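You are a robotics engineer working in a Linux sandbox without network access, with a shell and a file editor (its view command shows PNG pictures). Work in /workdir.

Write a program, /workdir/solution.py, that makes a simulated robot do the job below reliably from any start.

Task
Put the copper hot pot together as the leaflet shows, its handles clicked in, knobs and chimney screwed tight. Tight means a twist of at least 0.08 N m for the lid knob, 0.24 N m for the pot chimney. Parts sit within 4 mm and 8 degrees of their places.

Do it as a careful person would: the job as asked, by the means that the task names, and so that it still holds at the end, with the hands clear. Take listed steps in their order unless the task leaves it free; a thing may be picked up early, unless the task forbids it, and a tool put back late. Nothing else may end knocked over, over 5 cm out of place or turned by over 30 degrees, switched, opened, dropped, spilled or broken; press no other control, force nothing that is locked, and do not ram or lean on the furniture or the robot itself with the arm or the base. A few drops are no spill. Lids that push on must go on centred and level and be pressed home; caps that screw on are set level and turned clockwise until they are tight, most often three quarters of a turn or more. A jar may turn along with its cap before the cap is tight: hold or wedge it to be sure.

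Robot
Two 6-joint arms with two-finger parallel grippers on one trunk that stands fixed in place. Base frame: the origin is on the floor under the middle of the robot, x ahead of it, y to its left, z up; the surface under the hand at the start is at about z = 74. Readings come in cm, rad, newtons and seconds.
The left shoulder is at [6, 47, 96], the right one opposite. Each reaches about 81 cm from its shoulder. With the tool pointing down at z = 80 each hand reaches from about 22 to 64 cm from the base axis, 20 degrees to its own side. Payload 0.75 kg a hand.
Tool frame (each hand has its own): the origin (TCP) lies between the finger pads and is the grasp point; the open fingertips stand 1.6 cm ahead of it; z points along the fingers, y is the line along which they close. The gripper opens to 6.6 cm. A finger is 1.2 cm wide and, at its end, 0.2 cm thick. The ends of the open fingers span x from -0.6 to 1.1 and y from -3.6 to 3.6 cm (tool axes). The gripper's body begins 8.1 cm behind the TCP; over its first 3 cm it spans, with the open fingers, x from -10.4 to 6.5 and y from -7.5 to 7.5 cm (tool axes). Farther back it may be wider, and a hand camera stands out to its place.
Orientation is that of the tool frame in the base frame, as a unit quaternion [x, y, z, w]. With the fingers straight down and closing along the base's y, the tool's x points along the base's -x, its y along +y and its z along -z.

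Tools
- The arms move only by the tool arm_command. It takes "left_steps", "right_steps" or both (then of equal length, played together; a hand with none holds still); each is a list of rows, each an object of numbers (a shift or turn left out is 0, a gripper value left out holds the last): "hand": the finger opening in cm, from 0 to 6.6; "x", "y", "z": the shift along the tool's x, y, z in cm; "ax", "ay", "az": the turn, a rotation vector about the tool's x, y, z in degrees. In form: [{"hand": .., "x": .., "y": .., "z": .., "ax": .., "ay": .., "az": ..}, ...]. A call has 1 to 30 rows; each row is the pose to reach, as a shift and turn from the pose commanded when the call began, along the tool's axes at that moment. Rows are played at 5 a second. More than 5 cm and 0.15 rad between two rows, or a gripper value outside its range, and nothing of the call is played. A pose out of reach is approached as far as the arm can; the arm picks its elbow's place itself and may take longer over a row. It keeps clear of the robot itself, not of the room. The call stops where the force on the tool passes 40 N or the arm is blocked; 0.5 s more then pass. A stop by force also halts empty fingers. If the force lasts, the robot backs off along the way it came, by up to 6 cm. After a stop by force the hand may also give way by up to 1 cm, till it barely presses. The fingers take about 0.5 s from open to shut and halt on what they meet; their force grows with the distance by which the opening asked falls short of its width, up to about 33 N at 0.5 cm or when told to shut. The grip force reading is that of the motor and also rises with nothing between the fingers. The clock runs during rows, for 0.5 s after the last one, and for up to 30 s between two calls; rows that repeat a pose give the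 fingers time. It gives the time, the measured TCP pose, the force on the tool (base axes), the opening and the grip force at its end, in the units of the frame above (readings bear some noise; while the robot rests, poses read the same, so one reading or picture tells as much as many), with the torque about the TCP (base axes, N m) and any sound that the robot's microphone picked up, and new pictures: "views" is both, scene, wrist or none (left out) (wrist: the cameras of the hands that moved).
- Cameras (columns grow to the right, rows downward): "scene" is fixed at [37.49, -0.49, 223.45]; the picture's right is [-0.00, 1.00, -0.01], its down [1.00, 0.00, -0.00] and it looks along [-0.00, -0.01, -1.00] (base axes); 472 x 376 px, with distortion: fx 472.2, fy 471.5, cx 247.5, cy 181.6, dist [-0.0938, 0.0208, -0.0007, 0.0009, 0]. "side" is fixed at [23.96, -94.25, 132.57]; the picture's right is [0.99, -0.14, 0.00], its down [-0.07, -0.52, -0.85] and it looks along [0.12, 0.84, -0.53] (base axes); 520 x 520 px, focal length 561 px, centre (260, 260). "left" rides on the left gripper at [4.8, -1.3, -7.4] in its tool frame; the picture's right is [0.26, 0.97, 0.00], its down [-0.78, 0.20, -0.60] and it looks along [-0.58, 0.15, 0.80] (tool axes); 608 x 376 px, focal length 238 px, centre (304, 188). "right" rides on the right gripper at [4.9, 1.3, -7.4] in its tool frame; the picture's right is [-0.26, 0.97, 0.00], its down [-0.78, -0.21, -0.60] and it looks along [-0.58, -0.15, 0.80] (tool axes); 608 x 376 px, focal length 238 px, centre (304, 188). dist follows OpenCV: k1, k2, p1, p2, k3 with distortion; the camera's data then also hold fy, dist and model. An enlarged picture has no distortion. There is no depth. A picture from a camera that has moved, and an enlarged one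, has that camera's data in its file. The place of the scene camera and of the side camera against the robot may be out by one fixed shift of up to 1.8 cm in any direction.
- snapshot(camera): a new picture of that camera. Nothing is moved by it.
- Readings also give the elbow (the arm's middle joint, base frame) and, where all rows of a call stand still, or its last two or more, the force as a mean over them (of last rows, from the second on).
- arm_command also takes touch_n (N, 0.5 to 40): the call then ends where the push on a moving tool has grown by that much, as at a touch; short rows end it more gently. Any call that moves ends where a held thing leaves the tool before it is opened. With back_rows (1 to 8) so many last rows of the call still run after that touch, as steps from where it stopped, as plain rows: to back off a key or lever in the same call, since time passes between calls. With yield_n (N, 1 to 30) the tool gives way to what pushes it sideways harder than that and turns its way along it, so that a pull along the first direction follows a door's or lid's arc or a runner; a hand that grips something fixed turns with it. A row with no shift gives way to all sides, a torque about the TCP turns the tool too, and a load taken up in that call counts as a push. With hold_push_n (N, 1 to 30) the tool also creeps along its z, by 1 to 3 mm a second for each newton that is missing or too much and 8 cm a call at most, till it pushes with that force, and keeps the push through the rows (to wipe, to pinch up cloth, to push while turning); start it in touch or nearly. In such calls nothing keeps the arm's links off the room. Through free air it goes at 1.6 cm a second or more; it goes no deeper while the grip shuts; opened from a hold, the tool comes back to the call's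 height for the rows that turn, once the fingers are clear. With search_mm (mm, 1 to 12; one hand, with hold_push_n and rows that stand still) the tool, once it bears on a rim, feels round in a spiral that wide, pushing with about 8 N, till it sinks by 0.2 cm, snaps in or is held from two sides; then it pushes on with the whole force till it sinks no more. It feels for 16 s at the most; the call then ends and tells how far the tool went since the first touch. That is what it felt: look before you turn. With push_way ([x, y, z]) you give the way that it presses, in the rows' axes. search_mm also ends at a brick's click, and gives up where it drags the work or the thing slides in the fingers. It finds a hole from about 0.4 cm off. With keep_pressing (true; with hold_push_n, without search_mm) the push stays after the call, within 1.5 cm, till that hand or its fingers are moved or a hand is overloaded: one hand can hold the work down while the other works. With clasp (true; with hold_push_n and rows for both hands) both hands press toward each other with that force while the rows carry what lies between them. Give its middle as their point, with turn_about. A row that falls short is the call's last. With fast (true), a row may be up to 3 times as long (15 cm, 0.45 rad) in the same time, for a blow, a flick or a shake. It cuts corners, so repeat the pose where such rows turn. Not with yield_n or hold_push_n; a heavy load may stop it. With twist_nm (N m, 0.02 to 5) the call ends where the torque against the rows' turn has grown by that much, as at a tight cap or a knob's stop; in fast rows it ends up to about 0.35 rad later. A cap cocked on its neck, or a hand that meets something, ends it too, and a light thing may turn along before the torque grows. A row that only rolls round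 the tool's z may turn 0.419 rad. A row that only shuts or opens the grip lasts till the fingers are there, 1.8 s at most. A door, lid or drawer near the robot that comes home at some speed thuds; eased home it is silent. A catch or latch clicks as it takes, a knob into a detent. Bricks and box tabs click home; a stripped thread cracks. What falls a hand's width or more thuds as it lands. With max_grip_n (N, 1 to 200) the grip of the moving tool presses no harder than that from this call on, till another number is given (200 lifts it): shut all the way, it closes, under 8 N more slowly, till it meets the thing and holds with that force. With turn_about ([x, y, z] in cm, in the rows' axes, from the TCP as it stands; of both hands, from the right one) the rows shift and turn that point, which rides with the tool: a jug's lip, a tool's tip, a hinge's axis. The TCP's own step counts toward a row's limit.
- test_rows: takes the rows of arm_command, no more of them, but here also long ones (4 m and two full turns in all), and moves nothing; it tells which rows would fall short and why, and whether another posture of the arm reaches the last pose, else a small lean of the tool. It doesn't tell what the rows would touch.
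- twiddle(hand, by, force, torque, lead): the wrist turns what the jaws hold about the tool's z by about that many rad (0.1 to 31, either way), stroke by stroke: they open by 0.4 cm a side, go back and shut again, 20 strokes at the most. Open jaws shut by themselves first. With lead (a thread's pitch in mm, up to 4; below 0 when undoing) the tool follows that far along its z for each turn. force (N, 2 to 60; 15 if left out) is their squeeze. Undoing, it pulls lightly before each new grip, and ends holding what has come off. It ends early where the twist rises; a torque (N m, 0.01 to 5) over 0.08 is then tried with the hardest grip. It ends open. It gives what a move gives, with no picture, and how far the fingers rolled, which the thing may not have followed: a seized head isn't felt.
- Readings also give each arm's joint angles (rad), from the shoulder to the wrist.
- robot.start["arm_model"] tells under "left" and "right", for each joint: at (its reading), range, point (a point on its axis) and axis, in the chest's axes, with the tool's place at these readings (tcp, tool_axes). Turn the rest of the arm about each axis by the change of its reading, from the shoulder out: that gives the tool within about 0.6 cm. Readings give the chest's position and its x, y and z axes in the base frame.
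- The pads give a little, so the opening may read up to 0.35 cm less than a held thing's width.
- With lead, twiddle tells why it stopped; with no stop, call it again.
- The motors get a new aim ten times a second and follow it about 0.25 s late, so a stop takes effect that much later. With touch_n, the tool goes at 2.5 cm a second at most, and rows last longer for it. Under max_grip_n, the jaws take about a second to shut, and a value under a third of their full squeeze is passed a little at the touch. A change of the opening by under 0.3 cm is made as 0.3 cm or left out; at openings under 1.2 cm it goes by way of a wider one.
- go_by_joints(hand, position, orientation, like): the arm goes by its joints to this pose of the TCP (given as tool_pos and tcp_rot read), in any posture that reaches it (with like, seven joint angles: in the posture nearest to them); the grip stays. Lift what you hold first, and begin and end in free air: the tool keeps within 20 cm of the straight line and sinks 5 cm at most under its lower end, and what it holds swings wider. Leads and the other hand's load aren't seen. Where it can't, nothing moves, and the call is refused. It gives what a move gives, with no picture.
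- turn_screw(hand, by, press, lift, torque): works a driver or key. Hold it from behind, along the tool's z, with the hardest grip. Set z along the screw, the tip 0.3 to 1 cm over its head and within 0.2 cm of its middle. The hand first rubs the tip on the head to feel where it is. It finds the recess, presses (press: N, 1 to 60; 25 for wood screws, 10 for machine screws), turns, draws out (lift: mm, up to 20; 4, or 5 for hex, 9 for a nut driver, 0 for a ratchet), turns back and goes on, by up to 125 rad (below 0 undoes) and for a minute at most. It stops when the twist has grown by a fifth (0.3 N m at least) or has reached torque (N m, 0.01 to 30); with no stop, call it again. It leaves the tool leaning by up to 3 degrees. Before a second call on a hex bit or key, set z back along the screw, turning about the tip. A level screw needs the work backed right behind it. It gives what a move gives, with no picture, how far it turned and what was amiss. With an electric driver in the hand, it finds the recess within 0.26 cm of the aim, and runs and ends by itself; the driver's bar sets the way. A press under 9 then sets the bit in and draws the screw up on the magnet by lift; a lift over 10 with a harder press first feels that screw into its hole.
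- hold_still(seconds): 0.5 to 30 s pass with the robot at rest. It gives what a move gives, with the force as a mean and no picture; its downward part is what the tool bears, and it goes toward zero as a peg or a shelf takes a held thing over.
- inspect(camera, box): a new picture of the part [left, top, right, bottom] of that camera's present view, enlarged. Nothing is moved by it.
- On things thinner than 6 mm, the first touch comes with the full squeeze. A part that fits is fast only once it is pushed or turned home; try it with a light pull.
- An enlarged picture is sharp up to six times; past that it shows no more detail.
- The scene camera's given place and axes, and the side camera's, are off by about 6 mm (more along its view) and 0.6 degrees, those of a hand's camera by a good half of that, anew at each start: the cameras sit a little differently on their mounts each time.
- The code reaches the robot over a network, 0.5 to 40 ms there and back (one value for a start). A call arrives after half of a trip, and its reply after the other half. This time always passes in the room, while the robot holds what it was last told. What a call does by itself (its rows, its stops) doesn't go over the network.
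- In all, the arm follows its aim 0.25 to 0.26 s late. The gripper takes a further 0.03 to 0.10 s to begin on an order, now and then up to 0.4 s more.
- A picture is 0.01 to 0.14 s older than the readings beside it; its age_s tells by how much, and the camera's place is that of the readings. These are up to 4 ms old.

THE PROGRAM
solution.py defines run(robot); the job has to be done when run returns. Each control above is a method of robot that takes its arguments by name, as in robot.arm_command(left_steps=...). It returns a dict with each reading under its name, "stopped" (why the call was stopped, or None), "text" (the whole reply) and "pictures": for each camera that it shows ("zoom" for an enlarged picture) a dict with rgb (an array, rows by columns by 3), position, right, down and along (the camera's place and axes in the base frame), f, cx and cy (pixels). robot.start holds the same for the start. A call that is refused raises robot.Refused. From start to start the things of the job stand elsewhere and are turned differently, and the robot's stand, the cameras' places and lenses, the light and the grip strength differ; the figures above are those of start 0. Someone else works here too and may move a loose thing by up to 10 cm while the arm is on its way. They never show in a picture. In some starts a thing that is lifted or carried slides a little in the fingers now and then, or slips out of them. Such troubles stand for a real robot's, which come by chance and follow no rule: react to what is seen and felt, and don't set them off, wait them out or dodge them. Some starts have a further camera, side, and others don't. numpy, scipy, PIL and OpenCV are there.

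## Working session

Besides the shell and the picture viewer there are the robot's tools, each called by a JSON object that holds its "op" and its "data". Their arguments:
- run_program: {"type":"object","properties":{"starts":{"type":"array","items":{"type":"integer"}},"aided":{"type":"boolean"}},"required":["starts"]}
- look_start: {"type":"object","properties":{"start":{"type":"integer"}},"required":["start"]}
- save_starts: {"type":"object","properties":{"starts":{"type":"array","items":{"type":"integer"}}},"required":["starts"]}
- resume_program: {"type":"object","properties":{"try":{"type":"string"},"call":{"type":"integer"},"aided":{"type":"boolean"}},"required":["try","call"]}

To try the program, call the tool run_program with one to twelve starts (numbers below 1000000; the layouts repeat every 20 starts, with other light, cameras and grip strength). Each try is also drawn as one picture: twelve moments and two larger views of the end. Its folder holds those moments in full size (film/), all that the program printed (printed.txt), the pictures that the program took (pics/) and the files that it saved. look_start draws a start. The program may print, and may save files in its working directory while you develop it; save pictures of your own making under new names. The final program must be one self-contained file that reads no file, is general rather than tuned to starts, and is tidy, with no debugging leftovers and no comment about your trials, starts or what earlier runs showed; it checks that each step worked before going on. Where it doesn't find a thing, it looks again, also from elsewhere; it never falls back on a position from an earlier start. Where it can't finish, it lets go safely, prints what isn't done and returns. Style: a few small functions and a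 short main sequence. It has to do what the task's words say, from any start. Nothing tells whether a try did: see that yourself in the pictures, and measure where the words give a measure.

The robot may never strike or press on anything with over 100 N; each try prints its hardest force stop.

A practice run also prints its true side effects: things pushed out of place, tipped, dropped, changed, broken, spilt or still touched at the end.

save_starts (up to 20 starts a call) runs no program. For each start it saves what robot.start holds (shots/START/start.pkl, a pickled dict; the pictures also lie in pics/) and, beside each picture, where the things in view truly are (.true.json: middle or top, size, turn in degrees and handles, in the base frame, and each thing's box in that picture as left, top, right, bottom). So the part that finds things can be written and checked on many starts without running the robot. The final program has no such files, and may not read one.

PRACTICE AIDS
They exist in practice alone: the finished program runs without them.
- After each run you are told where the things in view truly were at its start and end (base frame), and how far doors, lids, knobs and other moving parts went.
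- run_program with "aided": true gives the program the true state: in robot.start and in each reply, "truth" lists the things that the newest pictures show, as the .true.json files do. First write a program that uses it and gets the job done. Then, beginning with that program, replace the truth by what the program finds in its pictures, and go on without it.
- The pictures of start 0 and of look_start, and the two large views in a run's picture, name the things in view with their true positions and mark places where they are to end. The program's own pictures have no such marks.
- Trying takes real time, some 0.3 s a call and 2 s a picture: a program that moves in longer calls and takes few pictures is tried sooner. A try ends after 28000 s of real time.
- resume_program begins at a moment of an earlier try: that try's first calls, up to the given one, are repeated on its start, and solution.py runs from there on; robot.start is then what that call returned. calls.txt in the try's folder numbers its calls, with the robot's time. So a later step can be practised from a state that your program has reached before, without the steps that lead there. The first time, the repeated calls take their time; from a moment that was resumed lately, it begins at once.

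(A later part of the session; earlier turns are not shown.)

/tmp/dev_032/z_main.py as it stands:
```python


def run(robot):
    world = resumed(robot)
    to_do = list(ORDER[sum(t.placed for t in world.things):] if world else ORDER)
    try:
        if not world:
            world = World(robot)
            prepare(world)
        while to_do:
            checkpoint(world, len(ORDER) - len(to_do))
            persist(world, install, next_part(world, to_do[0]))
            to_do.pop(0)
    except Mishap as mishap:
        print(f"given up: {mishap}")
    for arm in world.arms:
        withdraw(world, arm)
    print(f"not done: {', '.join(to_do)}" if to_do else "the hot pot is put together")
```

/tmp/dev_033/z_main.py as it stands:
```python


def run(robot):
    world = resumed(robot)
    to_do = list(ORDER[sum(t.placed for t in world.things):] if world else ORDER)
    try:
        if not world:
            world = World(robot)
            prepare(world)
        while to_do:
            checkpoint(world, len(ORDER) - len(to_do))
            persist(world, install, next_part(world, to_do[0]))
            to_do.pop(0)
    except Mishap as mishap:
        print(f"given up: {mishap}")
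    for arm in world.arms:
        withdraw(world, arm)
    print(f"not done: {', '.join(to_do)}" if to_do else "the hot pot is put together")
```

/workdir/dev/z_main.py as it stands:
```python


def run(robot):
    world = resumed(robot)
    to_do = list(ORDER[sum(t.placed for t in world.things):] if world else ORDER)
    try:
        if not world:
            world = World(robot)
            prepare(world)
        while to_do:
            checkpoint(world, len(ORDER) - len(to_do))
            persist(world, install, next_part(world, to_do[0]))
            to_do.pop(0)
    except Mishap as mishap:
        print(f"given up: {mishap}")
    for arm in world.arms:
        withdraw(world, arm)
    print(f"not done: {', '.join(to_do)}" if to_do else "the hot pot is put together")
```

```bash
cd /workdir && ls dev && wc -l dev/[a-i]_*.py dev/z_main.py && cat dev/f_survey.py
```

```text
__pycache__
a_geom.py
b.sh
b_shapes.py
bias.py
brief.py
build.py
c_vision.py
cal_a.pkl
cal_b.pkl
d_arm.py
drift.py
e_world.py
est.py
f_survey.py
fake.py
fitp.py
fol.py
g_plan.py
h_moves.py
hooks.py
i_steps.py
l1.py
lagdata.pkl
lidyaw.py
log.py
mounts.pkl
odd.py
old
p_probe3.py
p_zoom.py
panyaw.py
pecks.py
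placed.py
plot.py
see.py
sink.py
slid.py
sub.py
t1.py
t10.py
t11.py
t12.py
t13.py
t2.py
t3.py
t4.py
t5.py
t6.py
t7.py
t8.py
t9.py
tlog.py
util.py
z_drop.py
z_main.py
z_p1.py
z_p2.py
z_p3.py
z_res.py
zmiss.py
  156 dev/a_geom.py
   52 dev/b_shapes.py
  163 dev/c_vision.py
  204 dev/d_arm.py
  201 dev/e_world.py
  141 dev/f_survey.py
  109 dev/g_plan.py
  296 dev/h_moves.py
  376 dev/i_steps.py
   18 dev/z_main.py
 1716 total


# ---------------------------------------------------------------- finding things with the scene camera

KIT = {"lid": 2, "pan": 1, "chimney": 1, "cap": 1, "pipe": 1, "charcoal": 1, "grate": 1, "knob": 2, "divider": 4, "handle": 2}
# The turn after which a thing looks the same from above, and the turn between two tries; the others are round.
TURNS = {"tray": (180, 3), "lid": (360, 10), "pan": (360, 8), "grate": (60, 20), "charcoal": (60, 15),
         "divider": (180, 10), "handle": (180, 15)}


def flat(xy, yaw=0.):
    """A spread for something that stands on the table."""
    return [xy, xy, .03, .1, .1, yaw]


def tints(view):
    return np.moveaxis(np.log(cv2.GaussianBlur(view.rgb.astype(np.float32), (0, 0), .8) + 6), 2, 0)


def cue(view, kind):
    """Where the top of a thin part may show from afar (0 to 1): a handle's is golden, a divider's is a bright line."""
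    red, _, blue = tints(view)
    if view.fingers or kind not in ("handle", "divider"):
        return np.zeros_like(red)
    if kind == "handle":
        return np.clip((red - blue - np.median(red - blue) - .15) / .4, 0, 1)
    return np.clip((cv2.morphologyEx(blue, cv2.MORPH_TOPHAT, np.ones((7, 7))) - .15) / .6, 0, 1)


def silhouette(view, shape, T):
    mask = np.zeros(view.rgb.shape[:2], np.uint8)
    faces = view.solid(shape, T)
    for face in np.round(view.pixels(faces[faces[..., 2].min(1) > 1]) * 4).astype(np.int32):
        cv2.fillConvexPoly(mask, face, 1, shift=2)
    return mask


def without(view, things):
    """A picture without the edges that these things explain."""
    plain = copy.copy(view)
    for thing in things + view.fingers:
        plain.free = plain.free * (1 - cv2.dilate(silhouette(view, thing.shape, thing.pose), np.ones((5, 5))))
    plain.dx, plain.dy, plain.fields = view.dx * np.atleast_3d(plain.free), view.dy * np.atleast_3d(plain.free), {}
    return plain


def candidates(view, kind, T, half, count=1, step=.4, shape=None):
    """The poses within a rectangle about T where a shape fits the picture best, with their scores. A hand's
    picture is fuller of chance edges, so it counts for less."""
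    shape, (period, turn), hint = shape or SHAPES[kind], TURNS.get(kind, (1e-3, 1e-3)), cue(view, kind) * view.free
    top = np.c_[np.linspace(-1, 1, 9) * (2.6 if kind == "divider" else 1.4), np.zeros(9), np.full(9, shape.points[:, 2].max() - .1)]
    wide = round(.8 * step * view.f / norm(view.camera[:3, 3] - T[:3, 3]) + .5)

    def score(poses, T, blur, most):
        uv = view.project(top @ poses[:, :3, :3].transpose(0, 2, 1) + poses[:, None, :3, 3]).astype(np.float32)
        lit = cv2.remap(cv2.dilate(hint, np.ones((blur, blur))), uv, None, cv2.INTER_LINEAR).mean(1)
        return view.agreement(view.outline(shape, T, [view.solid(shape, T)], 2.), poses, blur, most) + .7 * lit

    places, yaws = apply(T, lattice(span(half[0], step), span(half[1], step), [0])), np.arange(0, period, turn)
    tries, found = [pose(places, (0, 0, yaw)) for yaw in yaws], []
    scores = np.array([score(poses, at(*T[:3, 3], yaw), wide, 50 if len(places) > 200 else 400) for poses, yaw in zip(tries, yaws)])
    for _ in range(count):
        k, place = np.unravel_index(scores.argmax(), scores.shape)
        scores[:, norm(places - places[place], axis=1) < 2] = -1
        best = tries[k][place]
        for share in (1, .3):
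            near = lattice(*[span(1.5 * step, .5 * step)] * 2, [0], [0], [0], span(turn, turn / 3)) * share
            near = best @ pose(near[:, :3], near[:, 3:])
            fine = score(near, best, 1, 300)
            best = near[fine.argmax()]
        found.append((fine.max() - .15 * len(view.fingers), best))
    return found


def find_trays(view):
    """The poses of the two trays: where there is much green, and a rim about it."""
    red, green, blue = tints(view)
    green, found = np.minimum(green - red, 1.5 * (green - blue) + .15), []
    mask, places = (green > .45 * np.percentile(green, 96)).astype(np.float32), lattice(range(15, 95), range(-90, 90), [TABLE])
    plan = cv2.remap(mask, view.project(places).astype(np.float32).reshape(80, 180, 2), None, cv2.INTER_LINEAR)
    cover = cv2.blur(plan, (33, 33), borderType=cv2.BORDER_CONSTANT).ravel()
    for _ in range(3):
        place = places[cover.argmax()]
        found += candidates(view, "tray", at(*place), (4.5, 4.5), step=.5) if cover.max() > .2 else []
        cover[norm(places - place, axis=1) < 36] = 0
    mark('trays', scores=np.array([one[0] for one in found]))
    return [T for score, T in sorted(found, key=lambda one: -one[0])[:2] if score > .3]


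def find_front(world, view):
    """Where the table's front edge runs: the first long straight edge before the trays."""
    trays = np.array([tray.pose[:2, 3] for tray in world.all("tray")])
    marks = np.array([[(0, y, 0), (0, y + .05, 0)] for y in np.linspace(trays[:, 1].min(), trays[:, 1].max(), 120)])
    tries = lattice(trays[:, 0].min() - np.arange(16, 26, .15), [0], [TABLE], [0], [0], span(3, .3))
    score = view.agreement(marks, pose(tries[:, :3], tries[:, 3:]))
    return tries[np.argmax(score > .9 * score.max()), 0]


def missing(world):
    return [kind for kind, count in KIT.items() if len(world.all(kind)) < count]


def find_parts(world, views, trays):
    """Adds the missing parts that show in pictures of the trays; those of a kind lie on the same one."""
    views = [without(view, [t for t in world.things if t.kind != "tray"]) for view in views]
    for kind in missing(world):
        found = [(sorted(candidates(view, kind, tray.pose @ at(z=TRAY - TABLE), (15.5, 14.5), KIT[kind] + 2), key=lambda one: -one[0]), tray)
                 for view, tray in zip(views, trays) if all(t.carrier is tray for t in world.all(kind))]
        found, tray = max(found, key=lambda one: sum(score for score, _ in one[0][:KIT[kind]]), default=([], None))
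        mark('found', kind=kind, scores=np.array([one[0] for one in found]))
        for score, T in found:
            if score > .3 and kind in missing(world) and all(norm(T[:2, 3] - t.pose[:2, 3]) > 2.5 for t in world.all(kind)):
                part = world.add(Thing(kind, inv(tray.pose) @ T, tray), flat(4, 5))
                if kind == "lid":
                    world.add(Thing("stud", at(0, -6.41, .23), part), flat(.02))
        views = [without(view, world.all(kind)) for view in views]


def survey(world):
    """Finds the trays, the pot and the parts."""
    for _ in range(4):
        whole = world.overhead_view()
        found = find_trays(whole)
        if len(found) == 2:
            break
    else:
        raise Mishap("the trays are not to be found")
    trays = [world.add(Thing("tray", T), flat(5, 5)) for T in found]
    views = [world.overhead_view(tray.pose, (18, 17)) for tray in trays]
    rough = candidates(whole, "pot", at(45, np.mean([tray.pose[1, 3] for tray in trays]), TABLE), (20, 20), 1, .6)[0][1]
    close = world.overhead_view(rough, (13, 13))
    world.pot = world.add(Thing("pot", candidates(close, "pot", rough, (2.4, 2.4))[0][1]), flat(5, 5))
    world.scan_yaw(close, world.pot, 90)
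    for view in [close] + views:
        world.refine(view, [world.pot] + trays, reaches=(4, 2))
    world.front = find_front(world, whole)
    find_parts(world, views, trays)
    for view in views:
        world.refine(view, world.things, reaches=(2, 2))
    for thing in world.things:
        world.blur(thing, flat(.08, .7))
```

```bash
cd /workdir && cat dev/t13.py && cat dev/z_main.py && cat dev/b.sh && cat dev/build.py
```

```text
"""replays the survey on logged pictures"""
import sys
sys.path.insert(0,'/workdir/dev')
from util import *
import util
from multiprocessing import Pool
def one(run):
    L=load(run); s=int(run.split('start')[1])
    pics=[list(l['reply']['pictures'].values())[0] for l in L if l['name'] in('inspect','snapshot') and l['args']['camera']=='scene' and l['n']<8]
    if len(pics)!=4: return
    W=World(Stub(L[0]['reply'])); it=iter(pics); W.picture=lambda *a:next(it); survey(W)
    tr=truth_things(s); off=np.median([min((T[:2,3]-t.pose[:2,3] for k,T in tr if k==t.kind),key=norm) for t in W.things if any(k==t.kind for k,T in tr)],0); bad=[]
    for t in W.things:
        c=[norm(T[:2,3]-t.pose[:2,3]-off) for k,T in tr if k==t.kind]
        if c and min(c)>1.3 and t.kind!='pan': bad.append((t.kind,round(min(c),1)))
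    return run,missing(W),bad
if __name__=='__main__':
    R=[r for r in Pool(4).map(one,[r for r in sorted(os.listdir('/workdir/runs')) if r[:3]>='024' and os.path.exists(f'/workdir/runs/{r}/log.pkl')]) if r]
    print(len(R),[r for r in R if r[1] or r[2]])


def run(robot):
    world = resumed(robot)
    to_do = list(ORDER[sum(t.placed for t in world.things):] if world else ORDER)
    try:
        if not world:
            world = World(robot)
            prepare(world)
        while to_do:
            checkpoint(world, len(ORDER) - len(to_do))
            persist(world, install, next_part(world, to_do[0]))
            to_do.pop(0)
    except Mishap as mishap:
        print(f"given up: {mishap}")
    for arm in world.arms:
        withdraw(world, arm)
    print(f"not done: {', '.join(to_do)}" if to_do else "the hot pot is put together")
cd /workdir; python3 dev/build.py $(cd dev; ls [a-o]_*.py | sed 's/.py$//') ${1:-z_main} hooks && python3 -c "import solution"
import sys
parts=sys.argv[1:]
open('/workdir/solution.py','w').write(''.join(open(f'/workdir/dev/{p}.py').read() for p in parts))
```

```bash
cd /workdir && sed -i 's/axis=1) < 2\] = -1/axis=1) < 3] = -1/' dev/f_survey.py && grep -n "= -1" dev/f_survey.py && bash dev/b.sh && cd dev && time python3 -c "
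from t13 import *
from multiprocessing import Pool
print(Pool(2).map(one,['035_start179','035_start161','035_start176','033_start143']))
" 2>&1 | tail -5
```

```text
64:        scores[:, norm(places - places[place], axis=1) < 3] = -1
[('035_start179', [], []), ('035_start161', [], [('divider', np.float64(1.5))]), ('035_start176', [], []), ('033_start143', [], [])]
real	0m41.510s
user	1m12.230s
sys	0m1.073s
```

```bash
cd /workdir && cat dev/a_geom.py dev/b_shapes.py dev/c_vision.py
```

```text
import copy
from collections import namedtuple
from contextlib import suppress

import cv2
import numpy as np
from scipy.linalg import block_diag
from scipy.spatial.transform import Rotation

inv, norm = np.linalg.inv, np.linalg.norm
chance = np.random.default_rng(0)


class Mishap(Exception):
    """Something did not go as expected; the step has to be looked at afresh."""


# ---------------------------------------------------------------- poses (cm, degrees)

def pose(shift=(0, 0, 0), turn=(0, 0, 0)):
    """A rigid motion, or rows of them for rows of shifts and turns."""
    shift, turn = np.broadcast_arrays(shift, turn)
    T = np.tile(np.eye(4), shift.shape[:-1] + (1, 1))
    T[..., :3, :3], T[..., :3, 3] = Rotation.from_rotvec(np.radians(turn)).as_matrix(), shift
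    return T


def at(x=0., y=0., z=0., yaw=0.):
    return pose((x, y, z), (0, 0, yaw))


def upright(T, z):
    return at(*T[:2, 3], z, yaw_of(T))


def turn_of(T):
    return np.degrees(Rotation.from_matrix(T[:3, :3]).as_rotvec())


def yaw_of(T):
    return np.degrees(np.arctan2(T[1, 0] - T[0, 1], T[0, 0] + T[1, 1]))


def tilt_of(T):
    return np.degrees(np.arccos(np.clip(T[2, 2], -1, 1)))


def wrap(angle, period=360.):
    return (angle + period / 2) % period - period / 2


def apply(T, points):
    return np.asarray(points, float) @ T[:3, :3].T + T[:3, 3]


def frame_of(axes, origin):
    return pose(origin, Rotation.from_matrix(np.array(axes).T).as_rotvec(degrees=True))


def gap_between(T, goal):
    """Shifts (cm) and turns (rad) along the world's axes that lead from poses to their goals."""
    turn = goal[..., :3, :3] @ np.swapaxes(T[..., :3, :3], -1, -2)
    return np.concatenate([goal[..., :3, 3] - T[..., :3, 3], Rotation.from_matrix(turn).as_rotvec()], -1)


def adjoint(T):
    """Takes a small motion along and about the axes of T to one along and about those of the world."""
    R = T[:3, :3]
    return np.block([[R, np.radians(np.cross(T[:3, 3], R.T).T)], [np.zeros((3, 3)), R]])


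def hand_pose(place, heading=0., pitch=0.):
    """The tool pointing down, its camera looking along heading, and its fingers swung that way by pitch."""
    return at(*place, heading) @ pose(turn=(0, 180 - pitch, 0))


def lattice(*axes):
    return np.stack(np.meshgrid(*axes, indexing="ij"), -1).reshape(-1, len(axes))


def span(half, step):
    n = int(np.ceil(half / step))
    return np.arange(-n, n + 1) * step


# ---------------------------------------------------------------- meshes

def skin(rings, closed=True):
    """Triangles between successive rings of points."""
    m, n = rings.shape[:2]
    i, j = np.mgrid[:m - 1, :n if closed else n - 1].reshape(2, -1)
    a, b = i * n + j, i * n + (j + 1) % n
    return rings.reshape(-1, 3), np.r_[np.c_[a, b, b + n], np.c_[a, b + n, a + n]]


def lathe(profile, n=40, arc=None, spread=(0, 0)):
    """Turns (radius, height) points about z; spread pulls the quarters apart to a rounded rectangle."""
    angle = np.radians(np.linspace(*arc, n) if arc else (np.arange(n) + .5) * 360 / n)
    way = np.c_[np.cos(angle), np.sin(angle)]
    rings = [np.c_[max(r, 1e-3) * way + np.sign(way) * spread, np.full(n, z)] for r, z in profile]
    return skin(np.array(rings), closed=not arc)


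def loft(*outlines):
    """Closed body through convex outlines of equal length."""
    rings = np.array(outlines, float)
    ends = [1e-3 * ring + .999 * ring.mean(0) for ring in rings[[0, -1]]]
    return skin(np.array([ends[0], *rings, ends[1]]))


def plate(outline, y0, y1):
    return loft(*[[(x, y, z) for x, z in outline] for y in (y0, y1)])


def box(x0, x1, y0, y1, z0, z1):
    return plate([(x0, z0), (x1, z0), (x1, z1), (x0, z1)], y0, y1)


def wire(path, radius, n=20):
    """Round bar along a path of (x, z) points."""
    path = np.array([(x, 0, z) for x, z in path])
    along = np.gradient(path, np.r_[0, np.cumsum(norm(np.diff(path, axis=0), axis=1))], axis=0)
    side = np.cross(along / norm(along, axis=1, keepdims=True), (0, 1, 0))
    angle = np.arange(n)[:, None] * 2 * np.pi / n
    return loft(*(path[:, None] + radius * (side[:, None] * np.cos(angle) + np.sin(angle) * (0, 1, 0))))


def put(piece, T):
    return apply(T, piece[0]), piece[1]


class Shape:
    """A mesh with its edges; those that are creases or outlines show in pictures."""

    def __init__(self, *pieces):
        first = np.cumsum([0] + [len(v) for v, _ in pieces])
        self.points = np.vstack([v for v, _ in pieces])
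        self.faces = np.vstack([f + k for (_, f), k in zip(pieces, first)])
        a, b, c = self.points[self.faces.T]
        normal = np.cross(b - a, c - a)
        normal /= norm(normal, axis=1, keepdims=True) + 1e-15
        sides = np.sort(self.faces[:, [0, 1, 1, 2, 2, 0]].reshape(-1, 2), axis=1)
        self.edges, one = np.unique(sides, axis=0, return_index=True)
        other = len(sides) - 1 - np.unique(sides[::-1], axis=0, return_index=True)[1]
        self.normals = normal[one // 3], normal[other // 3]
        self.crease = (one == other) | ((self.normals[0] * self.normals[1]).sum(1) < .93)
        a, b = self.points[self.edges.T]
        cloud = np.vstack([a + share * (b - a) for share in np.linspace(0, 1, 9)])
        self.cloud = cloud[np.unique(np.round(cloud / .8), axis=0, return_index=True)[1]]
        self.middle = (self.points.min(0) + self.points.max(0)) / 2
        self.radius = norm(self.points - self.middle, axis=1).max()

    def lines(self, eye):
        sight = self.points[self.edges[:, 0]] - eye
        one, other = [(n * sight).sum(1) for n in self.normals]
        return self.edges[self.crease | (one * other < 0)]


# ---------------------------------------------------------------- the kit (each shape stands on z = 0)

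def pot_shape():
    """The handles lie along x; the door faces -y."""
    pieces = [lathe([(0, 0), (7.98, 0), (7.98, .4), (7.78, .6), (0, .6)], 64),
              lathe([(5.38, .6), (5.38, 2.95)], arc=(-58, 238)),
              lathe([(5.38, 2.95), (5.38, 5.05), (7.58, 5.56), (9.64, 7.46), (9.94, 11.15), (10.35, 11.15),
                     (10.35, 11.9), (10.09, 11.9), (10.09, 11.48), (9.59, 11.48), (9.19, 7.5), (7.65, 5.95),
                     (3.68, 5.95), (3.68, 13.03), (3.03, 13.03), (3.03, 14.5), (2.76, 14.5), (2.76, 8.38),
                     (2.14, 8.38), (2.14, 8.1)], 64)]
    socket = lathe([(.8, 9.6), (.8, 10.96), (.5, 10.96), (.38, 10.85), (.38, 9.6)], 24)
    for s in (1, -1):
        pieces += [box(s * 2.32, s * 2.57, -5.95, 3.6, .6, 1.1), box(s * 9.8, s * 12.25, -3.09, 3.09, 9.17, 9.6),
                   box(s * 9.14, s * 10.3, -.27, .27, 11.48, 12.38), *[put(socket, at(s * 11.43, y)) for y in (2.2, -2.2)]]
        ribs = box(3.6, 4.5, s * .19, s * .43, 5.95, 10.4), box(8.6, 9.5, s * .19, s * .43, 8, 10.47)
        pieces += [put(rib, at(yaw=yaw)) for rib in ribs for yaw in (45, 135, 225, 315)]
    return Shape(*pieces)


def finger_pieces(gap):
    """Blades and knuckles of the two fingers, in the tool's frame."""
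    def slab(*levels):
        return loft(*[[(a, .168 - .101 * z, z), (b, .168 - .101 * z, z), (b, y, z), (a, y, z)] for a, b, y, z in levels])

    pieces = [slab((-.13, .85, .16, 1.6), (-2.47, 2.11, 3.03, -4.8)), slab((-2.47, 2.11, 3.03, -4.8), (-2, 2.3, 3, -7.4)),
              put(lathe([(0, .7), (1, .7), (1, 2.7), (0, 2.7)], 24), pose((1.82, 0, -5.03), (-90, 0, 0)))]
    return [((v + (0, gap / 2, 0)) * (1, s, 1), f) for v, f in pieces for s in (1, -1)]


BEND = [(2.2, 0), (2.2, 1)] + [(.93 + 1.27 * np.cos(a), 3.98 + 1.27 * np.sin(a)) for a in np.linspace(0, np.pi / 2, 7)]
SHAPES = {
    "pot": pot_shape(),
    "tray": Shape(lathe([(1.4, 0), (1.4, .84), (1.15, .84), (.9, .4)], 32, spread=(15.54, 14.55))),
    "pan": Shape(put(loft(*lathe([(.45, 0), (.55, .1), (.55, 1.43)], 24, spread=(1.65, 3.77))[0].reshape(3, -1, 3)), at(0, 3.68)),
                 box(-.81, .81, -8, -.64, 0, .29), put(lathe([(.8, .29), (.8, 2.98), (.6, 3.19), (0, 3.19)], 24), at(0, -7.17))),
    "grate": Shape(lathe([(1.8, 0), (2.6, 0), (2.6, .43), (1.8, .43), (1.8, 0)]),
                   lathe([(.48, .43), (.48, 8.04), (.33, 8.19), (0, 8.19)], 24),
                   *[put(box(-1.82, 1.82, -.3, .3, 0, .43), at(yaw=yaw)) for yaw in (0, 60, 120)]),
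    "charcoal": Shape(lathe([(0, 0), (2.05, 0), (2.05, 7.5), (0, 7.5)], 6), lathe([(.58, 7.5), (.58, 7.51)], 24)),
    "divider": Shape(plate([(-2.7, 0), (.7, 0), (2.7, 1.95), (2.7, 5.1), (-2.7, 5.1)], -.13, .13)),
    "handle": Shape(wire(BEND + [(-x, z) for x, z in BEND[::-1]], .39)),
    "lid": Shape(lathe([(9.95, 0), (9.95, .35), (5.53, 1.56), (3.9, 1.88), (3.19, 1.85), (3.19, 1.64), (9.95, 0)], arc=(-177.4, -2.6))),
    "stud": Shape(lathe([(1.08, .8), (1.08, 1.41), (.99, 1.5), (.29, 1.5), (.29, 2.82), (.19, 2.93), (0, 2.93)], 32)),
    "knob": Shape(lathe([(0, 0), (.98, 0), (.98, 1.05), (1.38, 1.45), (1.38, 2.22), (.9, 2.58), (0, 2.58)], 32)),
    "chimney": Shape(lathe([(3.2, 0), (3.68, 0), (3.68, .36), (3.45, .36), (3.43, 1.5), (2.53, 4.9), (2.53, 6.33),
                            (2.08, 6.33), (2.08, 7.35), (1.85, 7.35), (1.85, 5), (3.2, 1.5), (3.2, 0)])),
    "pipe": Shape(lathe([(2.28, 0), (2.53, 0), (2.53, 4.98), (2.28, 4.98), (2.28, 0)])),
    "cap": Shape(lathe([(0, 0), (2.03, 0), (2.03, .75), (2.78, .75), (2.78, .88), (1.19, 1.4), (.55, 1.47), (.55, 2),
                        (.88, 2.18), (.88, 3.17), (.59, 3.38), (0, 3.38)])),
}


# ---------------------------------------------------------------- pictures

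def camera_of(picture):
    return frame_of([picture[k] for k in ("right", "down", "along")], picture["position"])


class View:
    """A picture with its colour gradients; eye is the camera that took it."""

    def __init__(self, picture, eye):
        self.rgb, self.eye = np.ascontiguousarray(picture["rgb"], np.uint8), eye
        self.f, self.centre = picture["f"], np.array([picture["cx"], picture["cy"]]) - .5
        self.size = np.array(self.rgb.shape[1::-1])
        if "dist" in picture:
            lens = [np.array([[self.f, 0, self.centre[0]], [0, fy, self.centre[1]], [0, 0, 1]])
                    for fy in (picture["fy"], self.f)]
            self.rgb = cv2.undistort(self.rgb, lens[0], np.array(picture["dist"], float), None, lens[1])
        self.light = cv2.GaussianBlur(np.log(self.rgb.astype(np.float32) + 25), (0, 0), 1.)
        self.dx, self.dy = [cv2.Sobel(self.light, cv2.CV_32F, *d, scale=1 / 8) for d in ((1, 0), (0, 1))]
        self.grain, self.fields, self.free = max(float(np.median(norm(self.dx, axis=2))), .002), {}, np.float32(1)

    @property
    def camera(self):
        return self.eye.pose

    @property
    def fingers(self):
        return [self.eye.carrier.fingers] if self.eye.carrier else []

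    def pixels(self, local):
        return self.f * local[..., :2] / np.maximum(local[..., 2:], .1) + self.centre.astype(local.dtype)

    def project(self, points):
        return self.pixels(apply(inv(self.camera), points))

    def hidden(self, local, solids):
        """Which points (camera frame) lie behind a face of the solids."""
        uv, covered = self.pixels(local).astype(np.float32), np.zeros(len(local), bool)
        for corners in solids if len(local) else ():
            corners = corners[(corners[..., 2].min(1) > .3) & (corners[..., 2].min(1) < local[:, 2].max())]
            flat = self.pixels(corners)
            low, high = flat.min(1).astype(np.float32), flat.max(1).astype(np.float32)
            near = np.flatnonzero(((low < uv.max(0)) & (high > uv.min(0))).all(1))
            left = np.flatnonzero(~covered)
            u, v = uv[left, :1], uv[left, 1:]
            i, k = np.nonzero((u > low[near, 0]) & (u < high[near, 0]) & (v > low[near, 1]) & (v < high[near, 1]))
            i, k = left[i], near[k]
            d = flat[k] - uv[i, None]
            share = d[:, [1, 2, 0], 0] * d[:, [2, 0, 1], 1] - d[:, [1, 2, 0], 1] * d[:, [2, 0, 1], 0]
            share /= share.sum(1, keepdims=True) + 1e-12
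            nearness = (share / corners[k, :, 2]).sum(1)
            covered[i[(share > 1e-6).all(1) & (nearness * (local[i, 2] - .06) > 1)]] = True
        return covered

    def solid(self, shape, T):
        return apply(inv(self.camera) @ T, shape.points)[shape.faces]

    def outline(self, shape, T, solids, spacing=5.):
        """Visible points on a shape's lines, each with a second one a little farther along, in the shape's frame."""
        seen = inv(self.camera) @ T
        lines = shape.points[shape.lines(inv(seen)[:3, 3])]
        lines = lines[apply(seen, lines)[..., 2].min(1) > 1]
        length = np.minimum(norm(np.diff(self.pixels(apply(seen, lines)), axis=1)[:, 0], axis=1), 1000)
        total = np.r_[0, np.cumsum(length)]
        places = np.arange(spacing / 2, total[-1], spacing)
        k = np.searchsorted(total, places) - 1
        along = lines[k, 1] - lines[k, 0]
        points = lines[k, 0] + along * ((places - total[k]) / length[k])[:, None]
        marks = np.stack([points, points + .05 * along / norm(along, axis=1, keepdims=True)], 1)
        uv = self.pixels(apply(seen, points))
        marks = marks[((uv > 4) & (uv < self.size - 5)).all(1)]
        return marks[~self.hidden(apply(seen, marks[:, 0]), solids)]

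    def trace(self, marks):
        """The pixels of marks (camera frame), and the normals of their lines there."""
        uv = self.pixels(marks)
        along = uv[..., 1, :] - uv[..., 0, :]
        normal = np.stack([-along[..., 1], along[..., 0]], -1)
        return uv[..., 0, :], normal / (np.hypot(normal[..., :1], normal[..., 1:]) + 1e-9)

    def edges_across(self, uv, normal, reach):
        """The clearest picture edges along each normal: their offsets and their strengths (0 to 1)."""
        steps = np.arange(-reach - 1, reach + 2)
        along = normal[:, ::-1] * (1, -1)
        gx = gy = 0
        for side in (-2, 0, 2):
            grid = ((uv + side * along)[:, None] + steps[:, None] * normal[:, None]).astype(np.float32)
            gx = gx + cv2.remap(self.dx, grid, None, cv2.INTER_LINEAR) / 3
            gy = gy + cv2.remap(self.dy, grid, None, cv2.INTER_LINEAR) / 3
        across, aslant = [norm(gx * w[:, :1, None] + gy * w[:, 1:, None], axis=2) for w in (normal, along)]
        before, here, after = across[:, :-2], across[:, 1:-1], across[:, 2:]
        height = np.where((here > before) & (here >= after), np.maximum(here - 2 * aslant[:, 1:-1], 0), 0)
        offset = steps[1:-1] + np.clip((after - before) / (2 * np.maximum(2 * here - before - after, 1e-9)), -.5, .5)
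        best = np.argsort(-height, axis=1)[:, :2 + reach // 2]
        height = np.take_along_axis(height, best, 1) / self.grain
        return np.take_along_axis(offset, best, 1), height ** 2 / (height ** 2 + 9) * (height / (height + 6)) ** .5

    def field(self, blur):
        """The way that the picture's edges run near each pixel, as the cosine and sine of twice its angle."""
        if blur not in self.fields:
            xx, yy, xy = (self.dx ** 2).sum(2), (self.dy ** 2).sum(2), (self.dx * self.dy).sum(2)
            field = np.dstack([xx - yy, 2 * xy]) / (xx + yy + (4 * self.grain) ** 2)[..., None]
            field = cv2.GaussianBlur(field, (0, 0), blur) * max(1., .7 * blur)
            field /= np.maximum(1, norm(field, axis=2, keepdims=True))
            self.fields[blur] = np.pad(field, ((1, 1), (1, 1), (0, 0)))
        return self.fields[blur]

    def agreement(self, marks, poses, blur=1., most=300):
        """How well the marks' lines meet picture edges (up to 1), for each of these poses of their frame."""
        if len(marks) < 6:
            return np.zeros(len(poses))
        marks, scores = marks[::len(marks) // most + 1].reshape(-1, 3).astype(np.float32), []
        seen = (inv(self.camera) @ poses).astype(np.float32)
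        for batch in np.array_split(seen, len(seen) * len(marks) // 100000 + 1):
            local = marks @ batch[:, :3, :3].transpose(0, 2, 1) + batch[:, None, :3, 3]
            uv, normal = self.trace(local.reshape(len(batch), -1, 2, 3))
            u, v = [np.clip(uv[..., k] + 1.5, 0, self.size[k] + 1).astype(int) for k in (0, 1)]
            field, nx, ny = self.field(blur)[v, u], normal[..., 0], normal[..., 1]
            scores.append((field[..., 0] * (nx * nx - ny * ny) + 2 * field[..., 1] * nx * ny).mean(1))
        return np.concatenate(scores)

    def search(self, marks, T, doubt, count, caution=.003):
        """The motion in the frame of T, within its doubt (a covariance), that lays the marks best on the picture."""
        root, best = np.linalg.cholesky(doubt), np.zeros((1, 6))
        for share, blur in ((1.2, 5.), (.4, 3.), (.2, 2.), (.08, 1.)):
            tries = np.r_[best, best[chance.integers(len(best), size=count)] + share * chance.normal(size=(count, 6))]
            steps = tries @ root.T
            cost = (caution * tries ** 2 + .1 * np.maximum(abs(tries) - 3, 0)).sum(1)
            score = self.agreement(marks, T @ pose(steps[:, :3], steps[:, 3:]), blur) - cost
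            best = tries[np.argsort(-score)[:count // 50]]
        return root @ best[0]

    def evidence(self, marks, T, reach):
        """For each mark: how it moves across its line with a motion in the frame of T, and the edges near it."""
        seen = inv(self.camera) @ T
        local = apply(seen, marks)
        uv, normal = self.trace(local)
        depth = np.maximum(local[:, 0, 2:], .5)
        pull = np.c_[normal, -(normal * local[:, 0, :2]).sum(1, keepdims=True) / depth] * self.f / depth @ seen[:3, :3]
        return np.c_[pull, np.radians(np.cross(marks[:, 0], pull))], *self.edges_across(uv, normal, reach)


class Views(list):
    """Pictures from several sides, each with marks of its own, that are searched as one."""

    search = View.search

    def agreement(self, marks, poses, blur=1.):
        return np.mean([view.agreement(own, poses, blur) for view, own in zip(self, marks)], 0)


def settle(J, offsets, strength, known, guess, widths):
    """Least squares in which each point takes the edges near it, more and more narrowly."""
    x = np.zeros(J.shape[1])
    for width in widths:
        liking = strength * np.exp(-.5 * ((offsets - (J @ x)[:, None]) / width) ** 2)
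        total = liking.sum(1) + 1e-9
        weight = total / (total + .25) / (4 * width) ** 2
        information = J.T @ (J * weight[:, None]) + known
        x = np.linalg.solve(information, J.T @ (weight * (liking * offsets).sum(1) / total) + known @ guess)
    return x, information
```

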